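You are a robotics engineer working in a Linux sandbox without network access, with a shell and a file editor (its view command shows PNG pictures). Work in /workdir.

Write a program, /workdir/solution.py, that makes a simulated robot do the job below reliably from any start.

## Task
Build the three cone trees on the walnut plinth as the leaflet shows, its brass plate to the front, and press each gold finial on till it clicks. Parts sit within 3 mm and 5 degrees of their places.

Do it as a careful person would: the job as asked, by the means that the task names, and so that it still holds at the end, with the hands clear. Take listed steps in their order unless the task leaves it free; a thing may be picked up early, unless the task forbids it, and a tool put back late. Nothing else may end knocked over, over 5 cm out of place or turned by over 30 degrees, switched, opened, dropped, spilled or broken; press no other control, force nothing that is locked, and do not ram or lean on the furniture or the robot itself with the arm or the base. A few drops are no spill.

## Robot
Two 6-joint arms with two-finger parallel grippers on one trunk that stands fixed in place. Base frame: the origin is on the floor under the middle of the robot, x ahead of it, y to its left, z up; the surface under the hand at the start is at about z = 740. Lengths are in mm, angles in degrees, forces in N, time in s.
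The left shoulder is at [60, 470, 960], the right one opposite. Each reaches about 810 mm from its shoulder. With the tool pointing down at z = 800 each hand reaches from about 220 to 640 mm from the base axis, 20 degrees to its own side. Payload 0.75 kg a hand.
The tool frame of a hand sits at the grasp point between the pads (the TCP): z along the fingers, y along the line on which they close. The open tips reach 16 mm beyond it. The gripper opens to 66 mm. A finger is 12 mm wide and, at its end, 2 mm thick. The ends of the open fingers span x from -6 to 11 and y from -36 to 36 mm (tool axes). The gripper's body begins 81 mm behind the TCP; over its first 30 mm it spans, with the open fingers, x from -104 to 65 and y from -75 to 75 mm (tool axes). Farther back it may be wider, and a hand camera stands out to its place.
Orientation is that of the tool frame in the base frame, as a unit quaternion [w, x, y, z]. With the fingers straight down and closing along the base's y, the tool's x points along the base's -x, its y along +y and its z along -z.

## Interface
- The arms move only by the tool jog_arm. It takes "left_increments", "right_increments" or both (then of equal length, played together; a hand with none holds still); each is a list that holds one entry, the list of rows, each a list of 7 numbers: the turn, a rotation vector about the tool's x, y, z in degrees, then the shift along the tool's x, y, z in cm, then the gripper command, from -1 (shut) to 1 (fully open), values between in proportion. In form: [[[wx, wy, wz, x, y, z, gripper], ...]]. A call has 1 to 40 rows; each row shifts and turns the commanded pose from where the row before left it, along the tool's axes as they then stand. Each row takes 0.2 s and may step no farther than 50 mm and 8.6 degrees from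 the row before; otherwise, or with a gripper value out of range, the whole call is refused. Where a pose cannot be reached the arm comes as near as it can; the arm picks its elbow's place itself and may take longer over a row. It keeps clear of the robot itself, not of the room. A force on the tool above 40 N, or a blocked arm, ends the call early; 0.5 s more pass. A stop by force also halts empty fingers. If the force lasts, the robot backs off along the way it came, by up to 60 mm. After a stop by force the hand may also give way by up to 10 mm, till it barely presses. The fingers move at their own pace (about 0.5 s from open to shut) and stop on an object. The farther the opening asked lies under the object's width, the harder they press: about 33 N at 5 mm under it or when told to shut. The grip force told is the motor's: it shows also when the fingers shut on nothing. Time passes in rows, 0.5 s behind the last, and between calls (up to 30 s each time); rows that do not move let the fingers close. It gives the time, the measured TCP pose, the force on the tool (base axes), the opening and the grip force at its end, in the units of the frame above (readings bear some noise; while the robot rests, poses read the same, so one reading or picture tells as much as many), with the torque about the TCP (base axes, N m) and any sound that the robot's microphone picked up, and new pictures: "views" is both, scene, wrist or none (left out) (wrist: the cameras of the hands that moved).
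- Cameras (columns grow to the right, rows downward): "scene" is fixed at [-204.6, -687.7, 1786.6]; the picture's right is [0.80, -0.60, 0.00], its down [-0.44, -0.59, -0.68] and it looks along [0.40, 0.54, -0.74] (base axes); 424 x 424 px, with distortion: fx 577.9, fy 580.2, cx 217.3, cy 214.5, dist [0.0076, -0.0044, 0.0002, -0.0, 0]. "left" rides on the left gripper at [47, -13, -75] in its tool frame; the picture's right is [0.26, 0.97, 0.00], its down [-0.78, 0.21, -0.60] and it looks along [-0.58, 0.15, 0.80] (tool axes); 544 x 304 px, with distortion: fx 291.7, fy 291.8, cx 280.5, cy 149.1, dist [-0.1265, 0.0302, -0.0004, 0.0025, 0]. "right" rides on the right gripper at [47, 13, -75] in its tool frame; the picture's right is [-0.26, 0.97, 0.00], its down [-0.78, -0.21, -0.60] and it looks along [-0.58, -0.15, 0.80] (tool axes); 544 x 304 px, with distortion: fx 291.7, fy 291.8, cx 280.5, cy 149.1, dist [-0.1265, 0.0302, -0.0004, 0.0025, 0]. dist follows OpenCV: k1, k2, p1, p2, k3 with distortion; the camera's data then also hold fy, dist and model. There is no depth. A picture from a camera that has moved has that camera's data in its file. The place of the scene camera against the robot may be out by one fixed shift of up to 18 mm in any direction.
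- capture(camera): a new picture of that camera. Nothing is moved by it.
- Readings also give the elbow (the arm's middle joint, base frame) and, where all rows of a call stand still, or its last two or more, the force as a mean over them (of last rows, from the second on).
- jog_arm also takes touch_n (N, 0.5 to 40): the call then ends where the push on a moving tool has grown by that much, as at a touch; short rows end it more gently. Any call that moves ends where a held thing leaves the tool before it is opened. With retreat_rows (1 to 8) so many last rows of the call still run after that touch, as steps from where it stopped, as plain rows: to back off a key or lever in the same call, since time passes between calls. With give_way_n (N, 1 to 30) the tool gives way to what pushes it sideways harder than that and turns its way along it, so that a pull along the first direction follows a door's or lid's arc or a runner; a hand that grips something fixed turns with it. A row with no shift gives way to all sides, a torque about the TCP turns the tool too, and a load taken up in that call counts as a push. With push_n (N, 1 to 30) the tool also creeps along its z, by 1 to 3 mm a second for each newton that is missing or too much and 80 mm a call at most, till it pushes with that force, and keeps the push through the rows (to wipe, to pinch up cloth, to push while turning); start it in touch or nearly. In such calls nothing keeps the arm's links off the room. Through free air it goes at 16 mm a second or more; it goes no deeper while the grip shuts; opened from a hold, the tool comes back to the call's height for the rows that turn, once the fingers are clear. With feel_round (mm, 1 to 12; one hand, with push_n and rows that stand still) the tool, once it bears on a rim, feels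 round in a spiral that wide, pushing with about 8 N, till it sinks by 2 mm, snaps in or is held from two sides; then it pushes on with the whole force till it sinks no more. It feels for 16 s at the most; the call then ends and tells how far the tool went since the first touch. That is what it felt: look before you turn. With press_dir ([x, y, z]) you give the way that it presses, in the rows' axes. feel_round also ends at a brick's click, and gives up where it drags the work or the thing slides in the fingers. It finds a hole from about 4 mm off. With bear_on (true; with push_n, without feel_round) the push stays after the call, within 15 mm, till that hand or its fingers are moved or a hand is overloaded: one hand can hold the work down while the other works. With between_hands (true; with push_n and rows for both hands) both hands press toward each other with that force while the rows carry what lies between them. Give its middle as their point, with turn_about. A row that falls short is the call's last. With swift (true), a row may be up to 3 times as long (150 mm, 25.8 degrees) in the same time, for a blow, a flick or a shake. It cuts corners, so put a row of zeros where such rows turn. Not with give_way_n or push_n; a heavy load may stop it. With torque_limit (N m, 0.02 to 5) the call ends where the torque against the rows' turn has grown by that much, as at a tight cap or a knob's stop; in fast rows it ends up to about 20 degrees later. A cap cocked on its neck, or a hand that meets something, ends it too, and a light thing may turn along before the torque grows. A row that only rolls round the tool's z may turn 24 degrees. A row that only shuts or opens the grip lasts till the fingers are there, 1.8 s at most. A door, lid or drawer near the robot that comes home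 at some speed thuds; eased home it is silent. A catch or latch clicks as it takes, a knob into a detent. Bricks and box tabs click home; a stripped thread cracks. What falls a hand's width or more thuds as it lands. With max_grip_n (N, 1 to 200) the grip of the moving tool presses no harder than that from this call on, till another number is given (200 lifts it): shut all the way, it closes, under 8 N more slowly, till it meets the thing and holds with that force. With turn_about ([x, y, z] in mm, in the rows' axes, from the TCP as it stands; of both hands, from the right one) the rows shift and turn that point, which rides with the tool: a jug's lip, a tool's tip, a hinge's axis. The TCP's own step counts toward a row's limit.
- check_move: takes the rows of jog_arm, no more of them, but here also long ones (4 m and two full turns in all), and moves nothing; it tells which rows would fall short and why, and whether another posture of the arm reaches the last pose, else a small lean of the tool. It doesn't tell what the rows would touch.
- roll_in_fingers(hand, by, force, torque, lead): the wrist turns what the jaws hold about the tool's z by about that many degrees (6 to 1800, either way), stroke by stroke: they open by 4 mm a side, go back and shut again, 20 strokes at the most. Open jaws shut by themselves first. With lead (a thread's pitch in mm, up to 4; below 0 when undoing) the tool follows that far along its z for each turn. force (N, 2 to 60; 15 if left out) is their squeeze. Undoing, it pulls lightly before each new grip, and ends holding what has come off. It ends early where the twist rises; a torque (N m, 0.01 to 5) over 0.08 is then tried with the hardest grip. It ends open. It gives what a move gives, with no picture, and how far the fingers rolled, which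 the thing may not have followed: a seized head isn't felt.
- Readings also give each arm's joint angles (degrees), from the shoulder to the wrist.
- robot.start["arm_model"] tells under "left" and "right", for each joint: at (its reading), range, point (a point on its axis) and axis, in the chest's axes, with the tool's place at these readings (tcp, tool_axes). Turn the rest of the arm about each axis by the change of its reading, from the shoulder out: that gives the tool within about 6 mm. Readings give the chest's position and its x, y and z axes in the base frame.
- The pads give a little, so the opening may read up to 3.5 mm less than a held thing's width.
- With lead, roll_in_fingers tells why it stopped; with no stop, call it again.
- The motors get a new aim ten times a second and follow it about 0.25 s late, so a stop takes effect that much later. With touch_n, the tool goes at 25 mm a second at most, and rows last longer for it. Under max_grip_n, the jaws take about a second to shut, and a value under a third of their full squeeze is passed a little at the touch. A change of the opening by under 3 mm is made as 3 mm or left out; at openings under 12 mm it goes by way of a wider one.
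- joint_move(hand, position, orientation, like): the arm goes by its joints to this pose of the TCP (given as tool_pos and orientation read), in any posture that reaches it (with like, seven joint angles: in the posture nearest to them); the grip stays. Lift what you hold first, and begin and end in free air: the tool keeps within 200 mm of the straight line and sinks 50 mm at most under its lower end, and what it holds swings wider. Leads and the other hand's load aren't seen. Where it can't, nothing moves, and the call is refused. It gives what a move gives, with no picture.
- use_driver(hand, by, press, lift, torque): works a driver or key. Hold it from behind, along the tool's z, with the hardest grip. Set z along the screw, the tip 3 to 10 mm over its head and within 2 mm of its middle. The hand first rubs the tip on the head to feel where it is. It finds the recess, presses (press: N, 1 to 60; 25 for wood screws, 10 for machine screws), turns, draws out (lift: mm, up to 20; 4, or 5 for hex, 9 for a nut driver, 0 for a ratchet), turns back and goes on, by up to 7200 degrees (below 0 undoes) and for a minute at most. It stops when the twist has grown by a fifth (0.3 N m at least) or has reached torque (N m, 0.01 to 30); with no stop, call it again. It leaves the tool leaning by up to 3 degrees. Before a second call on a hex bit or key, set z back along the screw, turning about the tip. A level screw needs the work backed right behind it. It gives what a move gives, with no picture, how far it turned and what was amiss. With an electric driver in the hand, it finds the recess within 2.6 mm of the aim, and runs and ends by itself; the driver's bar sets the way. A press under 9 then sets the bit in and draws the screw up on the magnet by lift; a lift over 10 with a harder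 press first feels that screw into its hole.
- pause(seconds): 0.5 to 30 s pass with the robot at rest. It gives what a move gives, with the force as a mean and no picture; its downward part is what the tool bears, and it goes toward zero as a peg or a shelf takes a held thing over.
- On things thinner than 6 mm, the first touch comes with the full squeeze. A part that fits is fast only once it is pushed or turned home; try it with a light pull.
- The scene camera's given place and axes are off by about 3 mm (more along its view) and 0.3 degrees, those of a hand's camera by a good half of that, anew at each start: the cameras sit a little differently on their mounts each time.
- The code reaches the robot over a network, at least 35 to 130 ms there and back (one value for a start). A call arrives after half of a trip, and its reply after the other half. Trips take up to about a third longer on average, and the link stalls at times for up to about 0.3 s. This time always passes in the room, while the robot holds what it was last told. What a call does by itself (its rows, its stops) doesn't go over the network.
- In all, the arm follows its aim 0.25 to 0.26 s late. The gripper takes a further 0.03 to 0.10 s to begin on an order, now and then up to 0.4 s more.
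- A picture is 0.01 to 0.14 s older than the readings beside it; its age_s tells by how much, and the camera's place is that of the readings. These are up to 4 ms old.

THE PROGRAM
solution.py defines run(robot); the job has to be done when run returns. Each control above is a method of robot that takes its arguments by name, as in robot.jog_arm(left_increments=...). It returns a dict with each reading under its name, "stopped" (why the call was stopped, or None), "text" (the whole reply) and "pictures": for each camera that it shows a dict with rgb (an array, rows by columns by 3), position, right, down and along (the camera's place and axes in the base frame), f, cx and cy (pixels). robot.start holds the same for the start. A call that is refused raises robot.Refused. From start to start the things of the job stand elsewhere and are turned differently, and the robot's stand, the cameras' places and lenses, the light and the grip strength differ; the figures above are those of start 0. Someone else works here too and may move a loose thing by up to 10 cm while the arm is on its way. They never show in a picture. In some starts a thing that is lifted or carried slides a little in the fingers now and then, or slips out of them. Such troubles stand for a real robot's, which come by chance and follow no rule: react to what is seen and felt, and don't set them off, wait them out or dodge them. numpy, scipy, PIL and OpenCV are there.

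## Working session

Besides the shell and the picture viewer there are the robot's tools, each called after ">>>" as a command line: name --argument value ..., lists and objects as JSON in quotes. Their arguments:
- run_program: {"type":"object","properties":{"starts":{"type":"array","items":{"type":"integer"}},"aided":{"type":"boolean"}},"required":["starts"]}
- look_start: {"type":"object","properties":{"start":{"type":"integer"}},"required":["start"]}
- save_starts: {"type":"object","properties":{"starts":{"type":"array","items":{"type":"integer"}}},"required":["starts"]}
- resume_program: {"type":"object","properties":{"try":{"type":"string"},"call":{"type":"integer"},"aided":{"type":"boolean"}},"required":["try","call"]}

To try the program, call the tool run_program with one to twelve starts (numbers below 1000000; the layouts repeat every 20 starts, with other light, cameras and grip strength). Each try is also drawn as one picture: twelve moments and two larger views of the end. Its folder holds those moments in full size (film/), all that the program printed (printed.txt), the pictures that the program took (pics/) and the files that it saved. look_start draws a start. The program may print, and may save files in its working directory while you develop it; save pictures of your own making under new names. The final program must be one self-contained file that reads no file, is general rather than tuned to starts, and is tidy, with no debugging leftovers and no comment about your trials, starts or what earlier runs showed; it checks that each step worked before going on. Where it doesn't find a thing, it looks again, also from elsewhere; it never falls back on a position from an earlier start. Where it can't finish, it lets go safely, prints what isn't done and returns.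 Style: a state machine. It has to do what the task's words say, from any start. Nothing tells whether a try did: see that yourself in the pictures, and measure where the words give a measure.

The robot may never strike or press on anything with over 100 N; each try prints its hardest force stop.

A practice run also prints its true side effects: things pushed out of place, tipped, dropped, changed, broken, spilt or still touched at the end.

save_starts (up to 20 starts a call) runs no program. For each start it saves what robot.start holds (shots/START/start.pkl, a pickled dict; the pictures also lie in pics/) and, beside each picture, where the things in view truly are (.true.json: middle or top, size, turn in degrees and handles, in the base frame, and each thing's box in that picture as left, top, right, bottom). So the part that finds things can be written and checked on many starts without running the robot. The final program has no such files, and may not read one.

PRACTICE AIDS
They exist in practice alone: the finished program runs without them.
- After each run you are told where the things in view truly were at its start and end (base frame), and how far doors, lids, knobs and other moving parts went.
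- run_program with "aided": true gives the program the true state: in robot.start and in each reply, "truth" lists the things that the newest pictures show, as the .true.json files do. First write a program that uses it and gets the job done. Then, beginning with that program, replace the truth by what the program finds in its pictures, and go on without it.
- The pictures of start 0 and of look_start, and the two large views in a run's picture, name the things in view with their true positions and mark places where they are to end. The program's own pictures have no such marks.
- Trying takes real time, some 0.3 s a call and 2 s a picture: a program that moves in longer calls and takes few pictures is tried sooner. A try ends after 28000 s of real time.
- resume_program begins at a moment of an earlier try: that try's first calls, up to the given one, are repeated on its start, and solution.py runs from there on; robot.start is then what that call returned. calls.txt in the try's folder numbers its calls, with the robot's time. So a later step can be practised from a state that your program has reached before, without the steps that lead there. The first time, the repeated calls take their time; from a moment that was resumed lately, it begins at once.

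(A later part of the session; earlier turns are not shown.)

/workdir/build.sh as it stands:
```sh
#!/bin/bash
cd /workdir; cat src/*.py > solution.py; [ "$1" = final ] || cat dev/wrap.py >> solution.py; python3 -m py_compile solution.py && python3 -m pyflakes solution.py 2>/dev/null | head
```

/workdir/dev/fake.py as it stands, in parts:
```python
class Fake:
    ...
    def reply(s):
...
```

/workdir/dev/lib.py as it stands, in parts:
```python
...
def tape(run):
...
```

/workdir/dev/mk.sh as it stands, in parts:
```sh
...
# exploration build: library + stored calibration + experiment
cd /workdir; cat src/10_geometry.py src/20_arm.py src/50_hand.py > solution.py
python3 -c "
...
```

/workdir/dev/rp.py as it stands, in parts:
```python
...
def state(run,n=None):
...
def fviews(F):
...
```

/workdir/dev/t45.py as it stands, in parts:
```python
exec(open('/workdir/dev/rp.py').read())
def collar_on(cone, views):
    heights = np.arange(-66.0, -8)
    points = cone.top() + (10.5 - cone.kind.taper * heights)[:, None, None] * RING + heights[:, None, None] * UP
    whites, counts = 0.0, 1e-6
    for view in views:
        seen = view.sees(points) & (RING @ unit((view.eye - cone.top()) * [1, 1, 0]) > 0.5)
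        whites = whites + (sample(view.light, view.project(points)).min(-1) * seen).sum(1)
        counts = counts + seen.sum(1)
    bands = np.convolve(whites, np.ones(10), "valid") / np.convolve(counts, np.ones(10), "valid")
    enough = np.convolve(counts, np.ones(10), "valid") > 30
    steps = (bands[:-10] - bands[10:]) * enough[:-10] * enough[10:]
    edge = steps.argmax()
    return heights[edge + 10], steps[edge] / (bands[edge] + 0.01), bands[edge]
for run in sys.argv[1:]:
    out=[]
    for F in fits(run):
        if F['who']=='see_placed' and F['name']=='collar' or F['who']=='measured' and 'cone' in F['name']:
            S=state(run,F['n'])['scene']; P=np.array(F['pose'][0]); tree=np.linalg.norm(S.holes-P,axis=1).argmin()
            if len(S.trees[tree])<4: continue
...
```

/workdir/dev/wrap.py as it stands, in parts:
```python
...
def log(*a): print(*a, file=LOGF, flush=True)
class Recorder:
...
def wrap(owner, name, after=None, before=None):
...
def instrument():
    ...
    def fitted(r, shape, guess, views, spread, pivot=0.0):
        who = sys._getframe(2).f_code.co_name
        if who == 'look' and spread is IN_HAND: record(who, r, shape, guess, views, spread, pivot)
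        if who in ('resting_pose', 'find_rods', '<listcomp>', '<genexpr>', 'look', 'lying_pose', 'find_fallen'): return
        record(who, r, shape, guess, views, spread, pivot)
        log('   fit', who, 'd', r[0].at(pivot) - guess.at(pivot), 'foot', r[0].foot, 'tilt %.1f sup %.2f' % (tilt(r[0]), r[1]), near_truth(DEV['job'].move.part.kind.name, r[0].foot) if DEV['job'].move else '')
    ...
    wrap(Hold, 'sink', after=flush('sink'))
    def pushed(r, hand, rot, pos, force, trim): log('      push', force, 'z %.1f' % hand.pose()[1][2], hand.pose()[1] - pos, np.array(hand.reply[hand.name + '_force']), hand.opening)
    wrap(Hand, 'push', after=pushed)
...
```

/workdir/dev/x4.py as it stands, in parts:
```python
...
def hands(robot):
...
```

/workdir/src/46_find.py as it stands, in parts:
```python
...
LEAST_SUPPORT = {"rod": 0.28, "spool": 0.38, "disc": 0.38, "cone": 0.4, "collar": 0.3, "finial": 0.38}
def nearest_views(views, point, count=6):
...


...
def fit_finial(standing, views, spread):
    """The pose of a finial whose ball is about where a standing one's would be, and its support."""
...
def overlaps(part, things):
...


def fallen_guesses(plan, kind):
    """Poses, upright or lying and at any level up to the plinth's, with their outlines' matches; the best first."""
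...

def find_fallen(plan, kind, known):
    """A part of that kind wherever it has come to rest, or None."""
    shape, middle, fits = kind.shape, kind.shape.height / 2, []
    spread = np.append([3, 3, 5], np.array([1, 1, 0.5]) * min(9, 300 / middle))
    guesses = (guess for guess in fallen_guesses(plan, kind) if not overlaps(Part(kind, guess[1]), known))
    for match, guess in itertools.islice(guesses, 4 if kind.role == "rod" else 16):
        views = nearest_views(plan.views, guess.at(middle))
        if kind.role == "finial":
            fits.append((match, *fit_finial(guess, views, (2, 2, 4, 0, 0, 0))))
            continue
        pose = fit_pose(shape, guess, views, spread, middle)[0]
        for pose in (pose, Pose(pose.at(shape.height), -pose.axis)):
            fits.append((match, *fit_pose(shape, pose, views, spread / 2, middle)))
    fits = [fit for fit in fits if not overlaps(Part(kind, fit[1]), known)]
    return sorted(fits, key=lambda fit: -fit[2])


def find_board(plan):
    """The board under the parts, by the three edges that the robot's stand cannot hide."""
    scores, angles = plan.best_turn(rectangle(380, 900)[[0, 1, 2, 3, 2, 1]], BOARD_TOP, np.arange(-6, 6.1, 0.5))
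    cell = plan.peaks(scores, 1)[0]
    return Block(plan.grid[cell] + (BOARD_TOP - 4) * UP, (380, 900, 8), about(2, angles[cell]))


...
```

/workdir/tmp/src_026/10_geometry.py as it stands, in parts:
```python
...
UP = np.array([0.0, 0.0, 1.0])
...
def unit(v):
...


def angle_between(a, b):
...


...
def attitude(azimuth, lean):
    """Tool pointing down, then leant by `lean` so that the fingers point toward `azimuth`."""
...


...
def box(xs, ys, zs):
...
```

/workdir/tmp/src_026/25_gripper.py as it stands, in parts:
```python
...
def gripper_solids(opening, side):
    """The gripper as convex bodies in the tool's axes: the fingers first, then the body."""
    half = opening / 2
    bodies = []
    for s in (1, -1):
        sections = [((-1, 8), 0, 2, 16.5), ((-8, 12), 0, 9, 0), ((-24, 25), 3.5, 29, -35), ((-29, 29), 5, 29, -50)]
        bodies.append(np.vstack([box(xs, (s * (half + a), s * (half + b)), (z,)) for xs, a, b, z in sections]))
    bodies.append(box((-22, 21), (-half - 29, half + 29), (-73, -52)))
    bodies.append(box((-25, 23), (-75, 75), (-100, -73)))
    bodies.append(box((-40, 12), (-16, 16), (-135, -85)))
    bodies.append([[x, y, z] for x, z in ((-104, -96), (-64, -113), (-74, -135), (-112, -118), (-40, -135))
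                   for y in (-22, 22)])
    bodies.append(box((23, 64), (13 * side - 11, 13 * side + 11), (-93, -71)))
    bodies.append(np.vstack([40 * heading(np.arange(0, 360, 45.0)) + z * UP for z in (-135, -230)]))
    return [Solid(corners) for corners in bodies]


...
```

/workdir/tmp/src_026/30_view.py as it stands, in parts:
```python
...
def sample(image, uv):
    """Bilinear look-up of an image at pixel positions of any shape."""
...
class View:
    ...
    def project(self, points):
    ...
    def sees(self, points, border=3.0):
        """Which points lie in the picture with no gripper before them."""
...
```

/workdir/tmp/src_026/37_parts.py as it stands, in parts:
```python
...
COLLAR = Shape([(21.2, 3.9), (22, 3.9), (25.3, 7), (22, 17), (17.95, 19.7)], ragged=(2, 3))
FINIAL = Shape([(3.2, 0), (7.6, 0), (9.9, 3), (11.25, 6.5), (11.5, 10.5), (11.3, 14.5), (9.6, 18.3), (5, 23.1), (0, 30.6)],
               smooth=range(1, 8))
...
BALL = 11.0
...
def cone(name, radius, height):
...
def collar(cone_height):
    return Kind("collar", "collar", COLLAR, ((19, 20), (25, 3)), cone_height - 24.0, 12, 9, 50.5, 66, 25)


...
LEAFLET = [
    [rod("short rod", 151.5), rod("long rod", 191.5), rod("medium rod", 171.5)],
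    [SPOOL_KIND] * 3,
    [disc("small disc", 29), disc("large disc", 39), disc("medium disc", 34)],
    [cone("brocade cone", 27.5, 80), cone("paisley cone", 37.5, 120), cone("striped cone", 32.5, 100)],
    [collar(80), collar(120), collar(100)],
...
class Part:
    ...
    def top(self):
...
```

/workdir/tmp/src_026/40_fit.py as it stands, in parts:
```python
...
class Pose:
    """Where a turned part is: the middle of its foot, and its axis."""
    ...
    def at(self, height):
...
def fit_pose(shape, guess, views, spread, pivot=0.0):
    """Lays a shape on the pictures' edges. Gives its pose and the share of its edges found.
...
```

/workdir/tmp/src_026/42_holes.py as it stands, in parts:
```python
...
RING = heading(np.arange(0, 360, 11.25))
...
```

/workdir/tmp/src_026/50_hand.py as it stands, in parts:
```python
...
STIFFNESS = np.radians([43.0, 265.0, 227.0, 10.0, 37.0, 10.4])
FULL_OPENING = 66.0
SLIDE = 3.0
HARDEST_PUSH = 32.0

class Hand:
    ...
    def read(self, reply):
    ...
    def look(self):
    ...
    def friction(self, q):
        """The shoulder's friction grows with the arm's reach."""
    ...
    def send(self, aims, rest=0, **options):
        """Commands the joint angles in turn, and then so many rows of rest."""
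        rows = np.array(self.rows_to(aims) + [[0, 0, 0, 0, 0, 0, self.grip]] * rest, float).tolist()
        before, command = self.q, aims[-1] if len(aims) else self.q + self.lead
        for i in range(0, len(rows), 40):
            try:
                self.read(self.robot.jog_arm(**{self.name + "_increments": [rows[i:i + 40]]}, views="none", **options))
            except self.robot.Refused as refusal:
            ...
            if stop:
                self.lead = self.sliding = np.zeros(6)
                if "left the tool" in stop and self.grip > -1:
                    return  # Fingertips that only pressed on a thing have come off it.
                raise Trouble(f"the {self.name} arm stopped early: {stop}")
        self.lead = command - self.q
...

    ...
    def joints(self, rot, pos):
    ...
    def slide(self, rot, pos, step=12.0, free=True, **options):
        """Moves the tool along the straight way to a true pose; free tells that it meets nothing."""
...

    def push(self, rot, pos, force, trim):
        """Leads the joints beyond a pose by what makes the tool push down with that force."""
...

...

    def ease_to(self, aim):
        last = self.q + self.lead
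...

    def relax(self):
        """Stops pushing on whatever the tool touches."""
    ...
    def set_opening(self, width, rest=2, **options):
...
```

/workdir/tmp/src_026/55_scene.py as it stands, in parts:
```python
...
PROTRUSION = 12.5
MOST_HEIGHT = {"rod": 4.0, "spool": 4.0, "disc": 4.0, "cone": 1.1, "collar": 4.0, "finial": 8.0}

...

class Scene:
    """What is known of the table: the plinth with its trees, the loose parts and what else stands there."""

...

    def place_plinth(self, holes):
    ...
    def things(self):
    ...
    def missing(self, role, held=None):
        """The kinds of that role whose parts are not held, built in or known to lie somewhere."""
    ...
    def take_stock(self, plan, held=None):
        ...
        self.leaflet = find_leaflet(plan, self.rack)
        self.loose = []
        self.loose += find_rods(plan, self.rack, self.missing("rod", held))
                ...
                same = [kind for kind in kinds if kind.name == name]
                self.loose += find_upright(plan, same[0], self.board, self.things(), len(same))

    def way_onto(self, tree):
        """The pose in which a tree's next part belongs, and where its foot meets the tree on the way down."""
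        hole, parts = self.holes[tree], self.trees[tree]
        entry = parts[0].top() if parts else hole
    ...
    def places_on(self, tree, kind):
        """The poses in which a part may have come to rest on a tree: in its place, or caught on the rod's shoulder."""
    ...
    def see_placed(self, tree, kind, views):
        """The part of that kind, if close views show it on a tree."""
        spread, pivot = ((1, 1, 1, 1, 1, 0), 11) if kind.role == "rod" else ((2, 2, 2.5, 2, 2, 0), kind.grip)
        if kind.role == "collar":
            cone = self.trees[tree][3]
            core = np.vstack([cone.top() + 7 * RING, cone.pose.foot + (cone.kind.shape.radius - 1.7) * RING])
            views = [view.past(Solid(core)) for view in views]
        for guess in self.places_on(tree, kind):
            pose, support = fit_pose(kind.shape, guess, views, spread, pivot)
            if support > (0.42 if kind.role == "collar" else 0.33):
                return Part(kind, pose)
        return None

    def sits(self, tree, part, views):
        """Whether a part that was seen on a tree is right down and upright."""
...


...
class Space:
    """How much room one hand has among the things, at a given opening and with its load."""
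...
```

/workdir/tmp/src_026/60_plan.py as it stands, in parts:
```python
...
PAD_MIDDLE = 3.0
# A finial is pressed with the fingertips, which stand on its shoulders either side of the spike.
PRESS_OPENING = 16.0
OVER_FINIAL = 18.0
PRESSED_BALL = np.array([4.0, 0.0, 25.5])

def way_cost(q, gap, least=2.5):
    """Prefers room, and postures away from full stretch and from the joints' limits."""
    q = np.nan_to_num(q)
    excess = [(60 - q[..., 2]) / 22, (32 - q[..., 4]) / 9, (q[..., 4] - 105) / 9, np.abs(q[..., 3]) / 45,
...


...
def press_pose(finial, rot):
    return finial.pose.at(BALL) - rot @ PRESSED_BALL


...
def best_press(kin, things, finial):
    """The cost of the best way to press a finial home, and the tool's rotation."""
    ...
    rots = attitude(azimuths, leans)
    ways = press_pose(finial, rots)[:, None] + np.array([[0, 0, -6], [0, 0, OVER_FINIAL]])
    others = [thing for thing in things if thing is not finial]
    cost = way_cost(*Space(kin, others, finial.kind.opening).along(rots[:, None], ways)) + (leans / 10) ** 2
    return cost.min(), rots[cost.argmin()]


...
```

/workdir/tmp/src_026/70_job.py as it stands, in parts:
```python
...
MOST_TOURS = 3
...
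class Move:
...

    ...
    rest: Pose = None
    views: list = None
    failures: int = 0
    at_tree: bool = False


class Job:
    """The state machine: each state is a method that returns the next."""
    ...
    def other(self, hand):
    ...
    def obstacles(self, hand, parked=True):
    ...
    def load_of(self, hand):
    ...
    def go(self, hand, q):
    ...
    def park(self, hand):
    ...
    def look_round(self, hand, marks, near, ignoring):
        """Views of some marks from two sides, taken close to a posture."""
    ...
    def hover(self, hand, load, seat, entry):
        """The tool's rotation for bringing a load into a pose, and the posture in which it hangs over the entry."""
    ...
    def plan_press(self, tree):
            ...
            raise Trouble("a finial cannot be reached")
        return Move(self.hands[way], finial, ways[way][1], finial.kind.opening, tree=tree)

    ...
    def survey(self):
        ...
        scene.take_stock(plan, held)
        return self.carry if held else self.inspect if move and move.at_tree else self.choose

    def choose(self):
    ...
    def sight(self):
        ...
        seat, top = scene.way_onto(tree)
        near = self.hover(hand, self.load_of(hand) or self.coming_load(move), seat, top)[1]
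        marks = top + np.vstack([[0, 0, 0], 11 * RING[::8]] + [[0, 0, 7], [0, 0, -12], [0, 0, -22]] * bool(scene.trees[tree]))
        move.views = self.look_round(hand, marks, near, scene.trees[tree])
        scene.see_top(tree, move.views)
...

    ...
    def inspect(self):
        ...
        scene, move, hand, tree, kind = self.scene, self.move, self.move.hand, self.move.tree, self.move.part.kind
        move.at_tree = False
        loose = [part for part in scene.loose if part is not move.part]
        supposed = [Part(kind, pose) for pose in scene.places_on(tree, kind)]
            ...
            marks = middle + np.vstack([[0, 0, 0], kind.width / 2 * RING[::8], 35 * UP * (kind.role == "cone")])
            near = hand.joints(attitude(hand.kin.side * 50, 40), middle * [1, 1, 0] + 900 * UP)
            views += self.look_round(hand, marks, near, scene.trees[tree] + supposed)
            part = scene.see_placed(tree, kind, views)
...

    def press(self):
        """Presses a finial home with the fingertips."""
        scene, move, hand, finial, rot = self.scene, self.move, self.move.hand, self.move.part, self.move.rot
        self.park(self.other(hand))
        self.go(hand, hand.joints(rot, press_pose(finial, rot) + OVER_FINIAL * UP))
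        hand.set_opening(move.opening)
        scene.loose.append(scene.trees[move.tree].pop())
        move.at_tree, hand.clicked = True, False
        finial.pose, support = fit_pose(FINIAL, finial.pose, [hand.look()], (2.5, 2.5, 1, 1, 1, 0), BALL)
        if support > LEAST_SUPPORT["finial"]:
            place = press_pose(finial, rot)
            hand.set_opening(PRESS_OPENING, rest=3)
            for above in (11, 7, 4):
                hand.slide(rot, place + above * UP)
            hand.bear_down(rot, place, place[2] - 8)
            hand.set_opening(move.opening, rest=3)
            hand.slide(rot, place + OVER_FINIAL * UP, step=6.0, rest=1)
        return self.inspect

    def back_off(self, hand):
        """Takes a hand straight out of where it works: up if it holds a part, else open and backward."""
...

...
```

```bash
cd /workdir && python3 - <<'EOF'
import re
def sub(path, old, new):
    s=open(path).read()
    assert s.count(old)==1,(path,old,s.count(old))
    open(path,'w').write(s.replace(old,new))
def between(path,a,b,new):
    s=open(path).read(); i=s.index(a); j=s.index(b,i)
    open(path,'w').write(s[:i]+new+s[j:])

# gripper
sub('src/25_gripper.py',"    bodies.append(box((-22, 21), (-half - 29, half + 29), (-73, -52)))\n",
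 "    bodies += [box((-22, 21), (s * (half - 4), s * (half + 29)), (-73, -52)) for s in (1, -1)]\n")
# collar
sub('src/37_parts.py',"cone_height - 24.0","cone_height - 21.3")
# fallen
between('src/46_find.py','def find_fallen','def find_board','''def find_fallen(plan, kind, known):
    """A part of that kind wherever it has come to rest, in a list of one or none."""
    shape, middle, is_rod, fits = kind.shape, kind.shape.height / 2, kind.role == "rod", []
    spread = np.append([3, 3, 5], np.array([1, 1, 0.5]) * min(9, 300 / middle))
    guesses = (guess for match, guess in fallen_guesses(plan, kind)
               if match > 0.52 * is_rod and not overlaps(Part(kind, guess), known))
    for guess in itertools.islice(guesses, 16):
        views = nearest_views(plan.views, guess.at(middle))
        if kind.role == "finial":
            fits.append(fit_finial(guess, views, (2, 2, 4, 0, 0, 0)))
            continue
        pose = fit_pose(shape, guess, views, spread, middle)[0]
        for pose in [pose] + [Pose(pose.at(shape.height), -pose.axis)] * is_rod:
            fits.append(fit_pose(shape, pose, views, spread / 2, middle))
    fits = sorted((fit for fit in fits if fit[1] > (0.3 if is_rod else 0.41)), key=lambda fit: -fit[1])
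    return [part for part in (Part(kind, pose) for pose, _ in fits) if not overlaps(part, known)][:1]


''')
# hand
sub('src/50_hand.py','''                if "left the tool" in stop and self.grip > -1:
                    return  # Fingertips that only pressed on a thing have come off it.
''','')
sub('src/50_hand.py','HARDEST_PUSH = 32.0','HARDEST_PUSH = 36.0')
between('src/50_hand.py','    def push(','    def ease_to','''    def push(self, rot, pos, contact, force):
        """Leads the joints beyond a pose by what makes a point of the tool push down with that force."""
        q = self.joints(rot, pos)
        rots, places = self.kin.pose(q + 0.01 * np.vstack([np.zeros(6), np.eye(6)]))
        heights = (places + rots @ contact)[:, 2] / 1000
        torques = force * (heights[0] - heights[1:]) / np.radians(0.01)
        self.ease_to(q + np.sign(self.joints(rot, pos - UP) - q) * self.friction(q) + torques / STIFFNESS)

    def bear_down(self, rot, pos, contact):
        """Pushes straight down at a place, harder and harder, till it clicks or the tool slides off."""
        for force in np.arange(2, HARDEST_PUSH, 2):
            self.push(rot, pos * [1, 1, 0] + self.pose()[1] * UP, contact, force)
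            now, place = self.pose()
            stray = place + now @ contact - pos - rot @ contact
            felt = np.linalg.norm(self.reply[self.name + "_force"])
            if self.clicked or stray[2] < -13 or np.linalg.norm(stray[:2]) > 8 or felt > HARDEST_PUSH:
                break
        self.relax()

''')
# scene
sub('src/55_scene.py','"collar": 4.0, "finial"','"collar": 6.0, "finial"')
sub('src/55_scene.py','''class Scene:
''','''def collar_on(cone, views):
    """The pose of a collar on a cone, by the step in whiteness at its upper rim; None if there is none."""
    heights = np.arange(-54.0, -8)
    points = cone.top() + (10.5 - cone.kind.taper * heights)[:, None, None] * RING + heights[:, None, None] * UP
    whites, counts = np.zeros(len(heights)), np.zeros(len(heights))
    for view in views:
        seen = view.sees(points) & (RING @ unit((view.eye - cone.top()) * [1, 1, 0]) > 0.5)
        whites += (sample(view.light, view.project(points)).min(-1) * seen).sum(1)
        counts += seen.sum(1)
    whites, counts = (np.convolve(sums, np.ones(10), "valid") for sums in (whites, counts))
    bands, enough = whites / np.maximum(counts, 1), counts > 30
    steps = (bands[:-10] - bands[10:]) * enough[:-10] * enough[10:]
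    rim = steps.argmax()
    return Pose(cone.top() + (heights[rim + 10] - COLLAR.height) * UP) if steps[rim] > 0.6 * (bands[rim] + 0.01) else None


class Scene:
''')
sub('src/55_scene.py','''self.things(), len(same))
''','''self.things(), len(same))
        for role in ("cone", "rod", "spool", "disc", "collar", "finial"):
            for kind in self.missing(role, held):
                self.loose += find_fallen(plan, kind, self.things())
''')
between('src/55_scene.py','        spread, pivot = ((1, 1, 1','    def sits','''        if kind.role == "collar":
            pose = collar_on(self.trees[tree][3], views)
            return pose and Part(kind, pose)
        spread, pivot = ((1, 1, 1, 1, 1, 0), 11) if kind.role == "rod" else ((2, 2, 2.5, 2, 2, 0), kind.grip)
        for guess in self.places_on(tree, kind):
            pose, support = fit_pose(kind.shape, guess, views, spread, pivot)
            if support > 0.33:
                return Part(kind, pose)
        return None

''')
# plan
between('src/60_plan.py','# A finial is pressed','\n\ndef way_cost','''# A finial is pressed with the palm, whose groove takes its spike, while the fingers stand open round the tree.
PALM = np.array([5.0, 0.0, -72.0])
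SPIKE = 23.6
PRESS_STAND_OFF = 85.0
''')
sub('src/60_plan.py','finial.pose.at(BALL) - rot @ PRESSED_BALL','finial.pose.at(SPIKE) - rot @ PALM')
sub('src/60_plan.py','''    ways = press_pose(finial, rots)[:, None] + np.array([[0, 0, -6], [0, 0, OVER_FINIAL]])
''','''    ways = press_pose(finial, rots)[:, None] - np.array([[0], [0.4], [1]]) * PRESS_STAND_OFF * rots[:, None, :, 2]
''')
sub('src/60_plan.py','Space(kin, others, finial.kind.opening)','Space(kin, others, FULL_OPENING)')
# job
sub('src/70_job.py','ways[way][1], finial.kind.opening, tree=tree)','ways[way][1], FULL_OPENING, tree=tree)')
sub('src/70_job.py','''    views: list = None
''','''    near: np.ndarray = None
    views: list = None
''')
sub('src/70_job.py','        near = self.hover(hand, self.load_of(hand)','        move.near = self.hover(hand, self.load_of(hand)')
sub('src/70_job.py','self.look_round(hand, marks, near, scene.trees[tree])','self.look_round(hand, marks, move.near, scene.trees[tree])')
sub('src/70_job.py','''        return self.carry if held else self.inspect if move and move.at_tree else self.choose
''','''        if held:
            return self.carry
        lost = move and move.at_tree and scene.missing(move.part.kind.role)
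        return self.inspect if lost and self.vain_tours < MOST_TOURS else self.choose
''')
sub('src/70_job.py','''        move.at_tree = False
        loose = [''','''        loose = [''')
sub('src/70_job.py','''            near = hand.joints(attitude(hand.kin.side * 50, 40), middle * [1, 1, 0] + 900 * UP)
            views += self.look_round(hand, marks, near,''','''            views += self.look_round(hand, marks, move.near,''')
between('src/70_job.py','    def press(self)','    def back_off','''    def press(self):
        """Presses a finial home with the palm."""
        scene, move, hand, finial, rot = self.scene, self.move, self.move.hand, self.move.part, self.move.rot
        self.park(self.other(hand))
        move.near = hand.joints(rot, press_pose(finial, rot) - PRESS_STAND_OFF * rot[:, 2])
        self.go(hand, move.near)
        hand.set_opening(move.opening)
        scene.loose.append(scene.trees[move.tree].pop())
        move.at_tree, hand.clicked = True, False
        finial.pose, support = fit_pose(FINIAL, finial.pose, [hand.look()], (2.5, 2.5, 1, 1, 1, 0), BALL)
        if support > LEAST_SUPPORT["finial"]:
            place = press_pose(finial, rot)
            for above in (10, 6, 3):
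                hand.slide(rot, place + above * UP)
            hand.bear_down(rot, place, PALM)
            hand.slide(rot, hand.pose()[1] + 12 * UP, step=4.0)
            hand.slide(rot, place - PRESS_STAND_OFF * rot[:, 2], rest=1)
        return self.inspect

''')
sub('dev/wrap.py',"def pushed(r, hand, rot, pos, force, trim): log('      push', force, 'z %.1f' % hand.pose()[1][2], hand.pose()[1] - pos,","def pushed(r, hand, rot, pos, contact, force): log('      push', force, 'z %.1f' % (hand.pose()[1] + hand.pose()[0] @ contact)[2], hand.pose()[1] + hand.pose()[0] @ contact - pos - rot @ contact,")
sub('dev/wrap.py',"'lying_pose', 'find_fallen'","'fit_finial', 'find_fallen'")
EOF
./build.sh; cat dev/lib.py | head -30; python3 dev/t40.py 026_start61 2>&1 | tail -22
```

```text
import pickle,glob,sys,time
sys.path.insert(0,'/workdir'); sys.path.insert(0,'/workdir/dev')
for f in sorted(glob.glob('/workdir/src/*.py')): exec(compile(open(f).read(),f,'exec'))
from tools_m import sheet
np.set_printoptions(precision=2,suppress=True,linewidth=170)
STARTS=(21,23,27,28,29,33,35,38)
def survey(st): return pickle.load(open(f'/workdir/runs/017_start{st}/out.pkl','rb'))
def truths(L):
    T=[]
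    for h,r in L:
        for t in r['truth']:
            if not any(t['name']==u['name'] and np.linalg.norm(np.subtract(t['centre'],u['centre']))<5 for u in T): T.append(t)
    return T
def crop(V,P,half,pts,out=460,gain=True,cols=None):
    c=V.project(np.array(P,float)); s=V.focal[0]/((np.array(P)-V.eye)@V.rot)[2]; w=half*s; z=out/(2*w)
    M=np.array([[z,0,out/2-z*c[0]],[0,z,out/2-z*c[1]]]); im=cv2.warpAffine(V.rgb,M,(out,out),flags=cv2.INTER_CUBIC)
    if gain: im=np.clip((im/max(np.percentile(im,97),1))**.8*235,0,255).astype('u1')
    for k,p in enumerate(V.project(pts) if len(pts) else []):
        u=M@[*p,1]
        if abs(u).max()<5000: cv2.circle(im,(int(u[0]*8),int(u[1]*8)),8,(0,255,255) if cols is None else cols[k],-1,cv2.LINE_AA,3)
    return im
def nominal_mounts():
    from tools_m import load
    out={}
    for h in ('left','right'):
        Rs=[];ps=[]
        for i in range(20):
            s=load(i); w,x,y,z=s[h+'_orientation']; R=Rotation.from_quat([x,y,z,w]).as_matrix(); V=View(s['pictures'][h]); Rs.append(R.T@V.rot); ps.append(R.T@(V.eye-s[h+'_tool_pos']))
        out[h]=(Rotation.from_matrix(Rs).mean().as_matrix(),np.mean(ps,0))
    return out
659 sight left collar 2 lean 18 1.4s 2 [array([-112.,    3.,   60.]), array([-68.,  62.,  62.])] 0.1s
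693 approach left collar None lean 10 4.0s
711 sight right collar 0 lean 35 1.0s 2 [array([-139.,  -11.,   29.]), array([-64.,  30.,  88.])] 0.2s
746 sight right finial 0 lean 10 1.7s 2 [array([-69., -67.,  52.]), array([-67.,  -2.,  87.])] 0.2s
774 sight right finial 2 lean 55 1.0s 2 [array([-83., -25.,  63.]), array([-84.,  46.,  48.])] 0.1s
   press 0 right lean 0
792 sight right finial 2 lean 55 0.7s 2 [array([-83., -25.,  63.]), array([-84.,  46.,  48.])] 0.1s
   press 0 right lean 0
817 sight right finial 1 lean 70 0.4s 2 [array([-95.,  17.,  52.]), array([-52.,  85.,  64.])] 0.1s
   press 0 right lean 0
   press 2 right lean 10
848 sight right finial 1 lean 70 0.4s 2 [array([-95.,  17.,  52.]), array([-52.,  85.,  64.])] 0.1s
   press 0 right lean 0
   press 2 right lean 15
870 sight right finial 1 lean 70 0.4s 2 [array([-95.,  17.,  52.]), array([-52.,  85.,  64.])] 0.1s
   press 0 right lean 0
   press 2 right lean 10
885 sight right finial 1 lean 70 0.4s 2 [array([-95.,  17.,  52.]), array([-52.,  85.,  64.])] 0.1s
   press 0 right lean 0
   press 2 left lean 10
915 finish
927 finish
```

```bash
cd /workdir && cat > dev/t47.py <<'EOF'
exec(open('/workdir/dev/rp.py').read())
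S=state('026_start61'); j=Job.__new__(Job); j.__dict__.update(S); j.move=j.hold=None
sc=j.scene; print(sc.holes, sc.leaflet.middle, [len(t) for t in sc.trees])
h0=sc.holes.copy(); l0=sc.leaflet.middle.copy(); r0=sc.rack.middle.copy()
for x in (345,405,465,490):
    for y in (-105,-50,0,50,105):
        d=np.array([x,y,774])-h0[1]; sc.place_plinth(h0+d); sc.leaflet.middle=l0+d; sc.rack.middle=r0+d
        out=[]
        for tree in range(3):
            w=[best_press(h.kin,j.obstacles(h),sc.trees[tree][-1]) for h in j.hands]; k=np.argmin([c for c,_ in w])
            q=j.hands[k].kin.joints(w[k][1],press_pose(sc.trees[tree][-1],w[k][1]))
            out.append('%s c%.1f l%.0f q3 %.0f q4 %.0f'%('LR'[k],w[k][0],angle_between(-w[k][1][:,2],UP),q[2],q[3]))
        print(x,y,out)
EOF
python3 dev/t47.py; cat > dev/t48.py <<'EOF'
exec(open('/workdir/dev/rp.py').read())
for run in sys.argv[1:]:
    out=[]
    for F in fits(run):
        if F['who']=='see_placed' and F['name']=='collar' or F['who']=='measured' and 'cone' in F['name']:
            S=state(run,F['n'])['scene']; P=np.array(F['pose'][0]); tree=np.linalg.norm(S.holes-P,axis=1).argmin()
            if len(S.trees[tree])<4: continue
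            if F['who']=='measured': cone=Part(S.trees[tree][3].kind,Pose(*F['pose']))
            has=F['who']=='see_placed' or len(S.trees[tree])>4
            p=collar_on(cone,fviews(F)); out.append(f"{'P' if F['who']=='see_placed' else '+' if has else '-'}{tree}:"+(f"{p.foot[2]-S.holes[tree][2]-LEAFLET[4][tree].seat:.0f}" if p else 'no'))
    print(run,' '.join(out))
EOF
python3 dev/t48.py 026_start43 026_start45 026_start52 026_start61 026_start70 026_start76
```

```text
[[ 415.7  -212.6   775.31]
 [ 413.49 -109.97  774.65]
 [ 415.07   -3.72  774.47]] [782.3  -87.47 868.37] [6, 6, 6]
345 -105 ['R c0.5 l0 q3 108 q4 4', 'R c0.6 l0 q3 86 q4 4', 'L c1.1 l0 q3 56 q4 -3']
345 -50 ['R c0.5 l0 q3 98 q4 4', 'R c0.6 l0 q3 71 q4 4', 'L c0.5 l0 q3 75 q4 -3']
345 0 ['R c0.5 l0 q3 87 q4 4', 'L c1.3 l5 q3 58 q4 -3', 'L c0.5 l0 q3 87 q4 -3']
345 50 ['R c0.5 l0 q3 74 q4 4', 'L c0.6 l0 q3 72 q4 -3', 'L c0.5 l0 q3 98 q4 -3']
345 105 ['L c0.8 l0 q3 58 q4 -3', 'L c0.6 l0 q3 86 q4 -3', 'L c0.5 l0 q3 108 q4 -3']
405 -105 ['R c0.5 l0 q3 96 q4 4', 'R c0.6 l0 q3 72 q4 4', 'L c2.0 l10 q3 49 q4 -3']
405 -50 ['R c0.5 l0 q3 86 q4 4', 'R c1.3 l5 q3 59 q4 4', 'L c0.7 l0 q3 61 q4 -3']
405 0 ['R c0.5 l0 q3 74 q4 4', 'L c2.3 l10 q3 47 q4 -3', 'L c0.5 l0 q3 75 q4 -3']
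405 50 ['R c0.8 l0 q3 59 q4 4', 'L c1.1 l0 q3 57 q4 -3', 'L c0.5 l0 q3 86 q4 -3']
405 105 ['L c1.8 l10 q3 51 q4 -3', 'L c0.6 l0 q3 74 q4 -3', 'L c0.5 l0 q3 96 q4 -3']
465 -105 ['R c0.5 l0 q3 81 q4 4', 'R c1.3 l5 q3 58 q4 3', 'L c4.3 l15 q3 30 q4 -3']
465 -50 ['R c0.5 l0 q3 70 q4 4', 'R c2.6 l15 q3 50 q4 3', 'L c1.9 l10 q3 51 q4 -2']
465 0 ['R c1.0 l0 q3 56 q4 4', 'L c5.1 l15 q3 25 q4 -3', 'L c0.9 l0 q3 59 q4 -3']
465 50 ['R c2.0 l10 q3 48 q4 3', 'L c2.3 l10 q3 47 q4 -3', 'L c0.5 l0 q3 71 q4 -3']
465 105 ['L c3.9 l15 q3 33 q4 -3', 'L c1.2 l0 q3 57 q4 -3', 'L c0.5 l0 q3 82 q4 -3']
490 -105 ['R c0.5 l0 q3 74 q4 4', 'R c1.8 l10 q3 55 q4 3', 'L c7.5 l25 q3 35 q4 -3']
490 -50 ['R c0.7 l0 q3 62 q4 4', 'R c3.4 l15 q3 39 q4 3', 'L c2.7 l15 q3 47 q4 -2']
490 0 ['R c1.6 l10 q3 57 q4 4', 'L c7.9 l25 q3 32 q4 -3', 'L c1.5 l5 q3 54 q4 -3']
490 50 ['R c2.9 l15 q3 44 q4 3', 'L c3.0 l15 q3 43 q4 -2', 'L c0.6 l0 q3 64 q4 -3']
490 105 ['L c7.3 l25 q3 38 q4 -3', 'L c1.7 l10 q3 57 q4 -3', 'L c0.5 l0 q3 75 q4 -3']
026_start43 -2:no P2:2 -1:no P1:3 P1:2 -0:no P0:3 P0:2
026_start45 -0:no P0:3 -1:no P1:3 -1:1 -1:no P1:no -1:-1 -1:17 P1:no -1:-1 -1:no -1:-1 P1:no
026_start52 -1:no P1:2 -0:no P0:1 P0:1 -2:no P2:2 +0:-2 +0:-2 +1:-0 +1:-0 +2:0 +2:0
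026_start61 -1:no P1:0 -2:no P2:1 -0:no P0:0 +0:-1 +0:-2 +2:1 +2:1 +1:-0 +1:-0
026_start70 -1:no P1:3 P1:2 -0:no P0:2 -2:no P2:2 +1:1 +1:1 +0:-1 +0:-1 +2:no +2:no
026_start76 -0:no P0:2 -1:no P1:0 -2:no P2:0 +0:-1 +0:-1 +1:-2 +1:-2 +2:1 +2:-0
```

```bash
cd /workdir && sed -i 's|(leans / 10) \*\* 2|(leans / 14) ** 2|' src/60_plan.py && cat > dev/final.py <<'EOF'
# last true places of the built parts, against the spool of their tree
exec(open('/workdir/dev/rp.py').read())
for d in sorted(sum((glob.glob(f'/workdir/runs/{a}*') for a in sys.argv[1:]),[])):
    run=d.split('/')[-1]; T=tape(run); S=state(run)['scene']; last={}
    for n,x in enumerate(T[1:],1):
        if x[0]!='capture': continue
        for t in x[2].get('truth') or []:
            c=np.array(t['centre'],float); dd=np.linalg.norm((S.holes-c)[:,:2],axis=1); role=next((r for r in 'rod spool disc cone collar finial'.split() if r in t['name']),None)
            if dd.min()<20 and role and 'rack' not in t['name']: last[dd.argmin(),role]=(c,t['tilt'],n)
    print(run,len(T))
    for k in range(3):
        if (k,'spool') in last:
            b=last[k,'spool'][0]
            print('  ',k,' '.join(f"{r[:3]}({last[k,r][0][0]-b[0]:.0f},{last[k,r][0][1]-b[1]:.0f},{last[k,r][0][2]:.0f})t{last[k,r][1]}@{last[k,r][2]}" for r in 'rod spool disc cone collar finial'.split() if (k,r) in last))
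EOF
python3 dev/final.py 026_start52 026_start61 026_start7; python3 - <<'EOF'
exec(open('/workdir/dev/rp.py').read())
T=tape('026_start52'); x=[x for x in T[1:] if x[0]=='capture'][-1]; print(x[2]['truth'][:2])
EOF
```

```text
026_start52 895
   0 rod(0,0,828)t1@892 spo(0,0,791)t0@892 dis(0,-1,818)t0@892 con(1,-2,851)t0@892 col(1,-2,843)t0@892
   1 rod(0,0,848)t0@892 spo(0,0,791)t0@892 dis(0,0,818)t0@892 con(0,-2,871)t0@892 col(0,-2,883)t0@892
   2 rod(0,0,838)t0@892 spo(0,0,791)t0@892 dis(0,0,818)t0@892 con(1,-1,861)t0@892 col(1,-1,863)t0@892 fin(1,0,928)t0@892
026_start61 929
   0 rod(0,0,828)t1@927 spo(0,0,791)t0@927 dis(0,0,818)t0@927 con(2,1,851)t0@927 col(2,1,843)t0@927
   1 rod(0,0,848)t0@927 spo(0,0,791)t0@927 dis(0,1,818)t0@927 con(0,0,871)t0@927 col(0,0,883)t0@927 fin(0,0,949)t0@915
   2 rod(0,0,838)t1@927 spo(0,0,791)t0@927 dis(0,0,818)t0@927 con(2,-1,861)t0@927 col(2,-1,863)t0@927 fin(1,-1,929)t1@927
026_start70 989
   0 rod(0,0,828)t1@986 spo(0,0,791)t0@986 dis(0,0,818)t0@986 con(1,0,851)t0@986 col(1,0,843)t0@986
   1 rod(0,0,848)t0@986 spo(0,0,791)t0@986 dis(-1,0,818)t0@986 con(1,-1,871)t0@986 col(1,-1,883)t0@986 fin(0,0,948)t0@986
   2 rod(0,-1,838)t1@986 spo(0,0,791)t0@986 dis(0,-1,818)t0@986 con(-1,-2,861)t0@986 col(-1,-2,863)t0@986
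026_start76 985
   0 rod(1,0,828)t1@982 spo(0,0,791)t0@982 dis(1,0,818)t0@982 con(1,-2,851)t0@982 col(1,-2,843)t0@982
   1 rod(0,0,848)t1@982 spo(0,0,791)t0@982 dis(0,0,818)t0@982 con(0,-2,871)t0@982 col(0,-2,883)t0@982
   2 rod(1,-1,838)t1@982 spo(0,0,791)t0@982 dis(1,-1,818)t0@982 con(0,-2,861)t0@982 col(0,-2,863)t0@982 fin(1,-1,928)t1@982
[{'name': 'medium rod', 'centre': [355.0, 96.0, 838.0], 'size': [10.0, 10.0, 172.0], 'yaw': -145.0, 'tilt': 0, 'foot_top_z': [752.0, 924.0]}, {'name': 'wooden spool', 'centre': [354.0, -9.0, 791.0], 'size': [34.0, 34.0, 34.0], 'yaw': 168.0, 'tilt': 0, 'foot_top_z': [774.0, 808.0]}]
```

```bash
cd /workdir && cat > dev/coneoff.py <<'EOF'
# history of each cone's true offset against its spool
exec(open('/workdir/dev/rp.py').read())
for d in sorted(sum((glob.glob(f'/workdir/runs/{a}*') for a in sys.argv[1:]),[])):
    run=d.split('/')[-1]; T=tape(run); S=state(run)['scene']; H=[[],[],[]]
    for n,x in enumerate(T[1:],1):
        if x[0]!='capture': continue
        now={}
        for t in x[2].get('truth') or []:
            c=np.array(t['centre'],float); dd=np.linalg.norm((S.holes-c)[:,:2],axis=1); role=next((r for r in 'spool cone collar finial'.split() if r in t['name']),None)
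            if dd.min()<15 and role: now[dd.argmin(),role]=c
        for k in range(3):
            if (k,'spool') in now and (k,'cone') in now and now[k,'cone'][2]<(853,873,863)[k]:
                o=now[k,'cone']-now[k,'spool']; e=('F' if (k,'finial') in now else 'C' if (k,'collar') in now and now[k,'collar'][2]<(846,886,866)[k] else '')+'(%.0f,%.0f)'%(o[0],o[1])
                if not H[k] or H[k][-1].lstrip('FC')!=e.lstrip('FC'): H[k].append(e)
    print(run,' | '.join(' '.join(h) for h in H))
EOF
python3 dev/coneoff.py 026; grep -n -A22 "== .* cone" runs/026_start52/log.txt | cut -c1-260 | sed -n 1,24p;  grep -n -A24 "== .* collar" runs/026_start52/log.txt | grep sink | cut -c1-360
```

```text
026_start43 (-1,0) C(2,1) | (-2,0) C(1,-2) | (-1,-2) C(0,-3)
026_start45 (1,-1) C(1,-3) C(1,-2) C(2,-3) | (-2,-2) C(1,-2) C(0,-1) C(0,0) C(0,-1) | (1,1) (2,1)
026_start52 (0,-3) C(2,-3) C(1,-2) | (0,-1) C(1,-2) C(0,-2) | (-1,-1) C(2,-2) F(2,-1) F(1,-1)
026_start61 (3,0) C(3,1) C(2,1) | (1,0) (1,1) C(0,0) | (2,0) C(2,-1) F(1,2) F(1,-1) F(2,-1)
026_start70 (0,1) C(2,0) C(1,0) | (-1,-1) (0,-1) C(2,-1) F(1,-1) | (-1,-2) C(0,-2) C(-1,-2)
026_start76 (2,-2) C(1,-3) C(1,-2) | (0,-3) C(0,-2) C(0,-3) C(0,-2) | (-1,-1) C(0,-3) F(0,-2)
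256:   == right paisley cone [ 472.1 -262.8  745.8] tilt 0 -> 1 None lean 25 q [ 21.4  19.4 110.4  24.3  30.4 -56. ]
257-[526 t678 c58] sight
258-      go left 2 [ -4.6 -25.5 114.    2.   90.6  -5.1] miss [ 2.8  2.7 -3.9]
259-      go right 2 [ 66.5  31.   69.  -16.3  57.1  29.1] miss [ -1.8  -3.8 -12.5]
260-      go right 2 [59.7 28.3 71.9 -1.9 70.4  0.2] miss [1.2 4.  1. ]
261-   fit measured d [ 0.   0.9 -0.6] foot [351.1  -6.  883. ] tilt 0.1 sup 0.61 T[355.0, -265.0, 796.0] 0
262-[531 t694 c58] approach
263-      go left 1 [ -2.1 -26.3 113.9   0.2  91.3  -2.6] miss [-0.8 -1.1 -0.4]
264-      go right 1 [ 18.8   9.7 112.3  21.6  39.2 -53.7] miss [-2.5 -0.3 -3.9]
265-   fit approach d [0.7 1.7 0.2] foot [ 472.7 -261.1  746. ] tilt 0.0 sup 0.87 T[475.0, -265.0, 806.0] 0
266-[535 t699 c58] grasp
267-   grip [1.7 0.  7.1] lean 24.9 open 31.5 y off 0.5
268-[541 t707 c58] carry
269-   held 542 [1.4 0.2 7.1] lean 24.2 side -0.0 sup 0.73 open 31.5 mid [ 472.  -261.5  848.7] T[473.0, -266.0, 849.0] 0
270-[542 t707 c58] mate
271-      go right 2 [58.5 22.2 63.  -2.2 69.6 -5.1] miss [ 1.6  2.1 -5.1]
272-   held 544 [1.3 0.2 7.2] lean 24.3 side -0.1 sup 0.80 open 31.5 mid [ 353.5   -4.4 1014.7] T[356.0, -9.0, 1015.0] 1
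273-      sink 562 True 791:(-2.1 -0.5 -2.7) 948:(2.5 -1.2 -0.3) 940:(-0.7 1.0 0.0) 932:(0.1 -1.1 0.3) 924:(0.6 -0.2 2.7) 919:(0.6 -0.5 0.9) 912:(0.6 -1.0 0.6) 904:(0.0 -0.4 0.3) 897:(0.0 0.1 0.2) 889:(1.2 0.5 -0.8) 881:(-1.0 0.4 0.2) 873:(-0.4 -0.5 -0.0) 865:
274-      sink 565 True 815:(-1.3 1.7 0.1) 812:(-0.2 1.2 2.0) 810:(0.1 1.1 0.9)
275-[565 t732 c59] release
276-[568 t736 c59] inspect
277-   fit see_placed d [-0.4  0.5 -1.1] foot [352.1  -4.5 810.6] tilt 1.0 sup 0.74 T[354.0, -10.0, 871.0] 0
278-   fit tenon_in d [-0.   0.5  0.7] foot [350.9  -5.7 932.6] tilt 0.1 sup 0.53 T[354.0, -10.0, 871.0] 0
--
350-      sink 672 True 790:(-0.9 0.6 -2.9) 948:(1.7 1.7 -5.4) 935:(0.7 0.7 -2.7) 927:(-0.8 0.4 -2.1) 919:(0.1 0.7 -0.5) 911:(0.6 0.4 -0.6) 903:(-0.2 -0.6 -0.2) 895:(-0.0 -0.0 0.5) 888:(0.6 -0.1 -0.9) 880:(1.0 0.3 -0.1) 875:(0.9 -0.1 0.8)
351-      sink 676 True 873:(0.6 0.0 0.2) 871:(-0.0 -0.1 0.7) 868:(0.5 -0.9 3.2) 868:(0.4 -1.7 3.0)
374-      sink 708 True 791:(-0.8 1.3 0.1) 909:(0.5 0.3 1.0) 902:(1.7 -2.0 6.3) 900:(0.5 -2.0 2.3) 894:(2.5 -0.4 1.5) 888:(0.4 0.9 -2.0) 880:(0.6 -1.3 -0.3) 872:(0.1 1.1 0.2) 864:(-0.1 1.2 1.3) 858:(0.9 0.8 -0.3) 850:(0.6 1.7 -1.3) 842:(-0.5 0.1 1.4) 835:(1.2 1.0 0.8)
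375-      sink 711 True 833:(1.3 0.3 1.5) 831:(1.5 -0.5 4.6) 829:(1.2 -1.4 2.6)
400-      sink 745 True 790:(-0.2 -0.5 -0.7) 928:(0.7 1.0 -0.6) 920:(-0.6 1.5 -2.1) 912:(-0.8 0.6 -1.7) 904:(-0.4 0.7 1.0) 897:(-1.2 0.2 -0.5) 889:(0.0 -0.8 0.8) 882:(0.4 0.2 -0.5) 874:(1.1 -0.7 -1.4) 866:(-0.5 -0.3 -0.3) 858:(-0.5 0.2 0.0)
401-      sink 750 False 855:(-0.1 0.3 0.6) 853:(-0.1 0.3 -0.5) 850:(0.4 -0.2 1.6) 848:(0.7 -0.6 3.8) 848:(1.8 -1.4 3.7)
```

```bash
cd /workdir && cat > dev/t49.py <<'EOF'
exec(open('/workdir/dev/rp.py').read())
import re
rows=[]
for d in sorted(sum((glob.glob(f'/workdir/runs/{a}*') for a in sys.argv[1:]),[])):
    run=d.split('/')[-1]; T=tape(run); L=open(d+'/log.txt').read().split('\n'); cur=None
    for i,l in enumerate(L):
        if l.startswith('   == '): cur=l
        if cur and 'cone' in cur and l.endswith('release') and 'None None' not in cur and '-> None' not in cur:
            n=int(l[1:].split()[0]); h=cur.split()[1]; tree=int(re.search(r'-> (\d)',cur)[1])
            e=np.array(re.findall(r'\((.*?)\)',L[i-1])[-1].split(),float)
            P=[np.array(T[k][2][h+'_tool_pos']) for k in (n,n+1,n+2)]
            S=state(run,n)['scene']; o=None
            for x in T[n+3:]:
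                if x[0]!='capture': continue
                now={r:np.array(t['centre']) for t in x[2]['truth'] for r in ('spool','cone','rod') if r in t['name'] and np.linalg.norm((S.holes[tree]-t['centre'])[:2])<15}
                if len(now)==3: o=now['cone']-(now['spool']+now['rod'])/2; break
            m=next(re.search(r'd \[(.*?)\]',x)[1] for x in L[i:] if 'see_placed' in x)
            print(run[4:],h[0],tree,re.search(r'lean \d+',cur)[0],'end',e,'relax',P[1]-P[0],'open',P[2]-P[1],'sum',(e+P[2]-P[0])[:2],'true',o[:2],'seen',m)
            rows.append([*(e+P[2]-P[0])[:2],*o[:2],*np.array(m.split(),float)[:2]])
R=np.array(rows); rms=lambda a:np.sqrt((a**2).mean()); print(rms(R[:,:2]),rms(R[:,2:4]),rms(R[:,:2]-R[:,2:4]),rms(R[:,4:]-R[:,2:4]))
EOF
python3 dev/t49.py 026
```

```text
start43 r 1 lean 35 end [-0.3  0.4 -1.1] relax [-0.4  0.  -1.2] open [ 0.  -0.2 -0.1] sum [-0.7  0.2] true [-2.  0.] seen -0.6  0.6 -0.8
start43 r 0 lean 18 end [-0.3  0.2 -0.5] relax [0.7 0.9 0.1] open [ 0.  -0.5 -0.1] sum [0.4 0.6] true [-1.  0.] seen -0.4  0.9 -0.2Traceback (most recent call last):
  File "/workdir/dev/t49.py", line 10, in <module>
    e=np.array(re.findall(r'\((.*?)\)',L[i-1])[-1].split(),float)
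               ~~~~~~~~~~~~~~~~~~~~~~~~~~~~~~~^^^^
IndexError: list index out of range
```

```bash
cd /workdir && sed -i "s|L\[i-1\])\[-1\]|L[i-2]+L[i-1])[-1]|" dev/t49.py && python3 dev/t49.py 026
```

```text
start43 r 1 lean 35 end [-0.3  0.4 -1.1] relax [-0.4  0.  -1.2] open [ 0.  -0.2 -0.1] sum [-0.7  0.2] true [-2.  0.] seen -0.6  0.6 -0.8
start43 r 0 lean 18 end [-0.3  0.2 -0.5] relax [0.7 0.9 0.1] open [ 0.  -0.5 -0.1] sum [0.4 0.6] true [-1.  0.] seen -0.4  0.9 -0.2
start43 r 2 lean 45 end [-0.2 -1.6 -4.1] relax [0.1 0.5 0.4] open [-0.7  0.  -0.3] sum [-0.8 -1.1] true [-0.5 -1.5] seen  0.2 -0.1 -0. 
start45 r 1 lean 35 end [-0.   0.4  1.1] relax [0.  0.5 0. ] open [0.  0.  0.1] sum [0.  0.9] true [-2.  -1.5] seen -1.2 -0.  -0.7
start45 r 0 lean 18 end [0.5 0.7 0.2] relax [-0.4 -0.4 -0.5] open [ 0.6 -0.4 -0.1] sum [ 0.7 -0.1] true [ 0.5 -1. ] seen -0.1  0.6 -0.6
start45 r 2 lean 45 end [0.7 0.7 1. ] relax [-0.4  0.1 -0.2] open [ 0.3 -0.2 -0.1] sum [0.6 0.6] true [1. 1.] seen 0.9 0.1 0.1
start52 r 1 lean 25 end [0.1 1.1 0.9] relax [ 0.2 -0.1  0. ] open [-0.5  0.3  0. ] sum [-0.2  1.3] true [ 0. -1.] seen -0.4  0.5 -1.1
start52 r 0 lean 10 end [0.1 0.1 0.1] relax [-0.5  0.1 -0.1] open [-0.3  0.4 -0.2] sum [-0.7  0.6] true [ 0. -2.] seen -1.1 -0.1 -0.1
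start52 r 2 lean 35 end [0.3 0.1 0.1] relax [-0.1  0.8  0.7] open [-0.3  0.1  0. ] sum [-0.1  1. ] true [-1.  -0.5] seen -0.5  0.3  0. 
start61 r 1 lean 25 end [ 0.6  0.  -1.8] relax [0.9 0.4 0.1] open [ 0.1 -0.1  0. ] sum [1.6 0.3] true [ 1.  -0.5] seen 0.4 0.9 0.2
start61 r 2 lean 25 end [ 0.3 -0.5  0.5] relax [0.1 0.2 0. ] open [-0.3 -0.5 -0.2] sum [ 0.1 -0.8] true [1.5 0. ] seen  0.6 -0.1 -0.1
start61 r 0 lean 10 end [ 1.2 -0.5 -0.5] relax [ 0.1  0.2 -0.2] open [0. 0. 0.] sum [ 1.3 -0.3] true [2.5 0. ] seen  1.  -0.7 -0.2
start70 r 1 lean 35 end [-0.8 -0.7  0.9] relax [-0.2 -0.3  0. ] open [0.7 1.1 0.7] sum [-0.3  0.1] true [-0.5 -0.5] seen -0.2  0.4  1. 
start70 r 0 lean 18 end [0.2 0.9 1.5] relax [0.1 0.1 0. ] open [0. 0. 0.] sum [0.3 1. ] true [0.  0.5] seen -0.1  1.   0.2
start70 r 2 lean 45 end [1.5 1.5 1.2] relax [-0.2 -0.2 -0.1] open [-0.2 -0.2  0.1] sum [1.1 1.1] true [-0.5 -1.5] seen -0.4 -0.1  0.6
start76 r 1 lean 35 end [-0.4 -1.5 -1.4] relax [ 0.5 -0.2 -0.6] open [ 0.3 -0.2  0.1] sum [ 0.4 -1.9] true [ 0.  -2.5] seen  0.3 -0.8 -0.5
start76 r 0 lean 18 end [1.9 0.3 0.4] relax [-0.5 -0.1 -0.5] open [ 0.  -0.1  0.1] sum [1.4 0.1] true [ 1.5 -1.5] seen 1.1 0.7 0.3
start76 r 2 lean 45 end [0.1 1.1 1.6] relax [-0.3  0.1  0. ] open [-0.3  0.1  0.3] sum [-0.5  1.3] true [-1.  -0.5] seen -1.4 -0.1 -0.6
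0.8314979788844261 1.1577036657874837 1.209223809814473 1.0274023338281626
```

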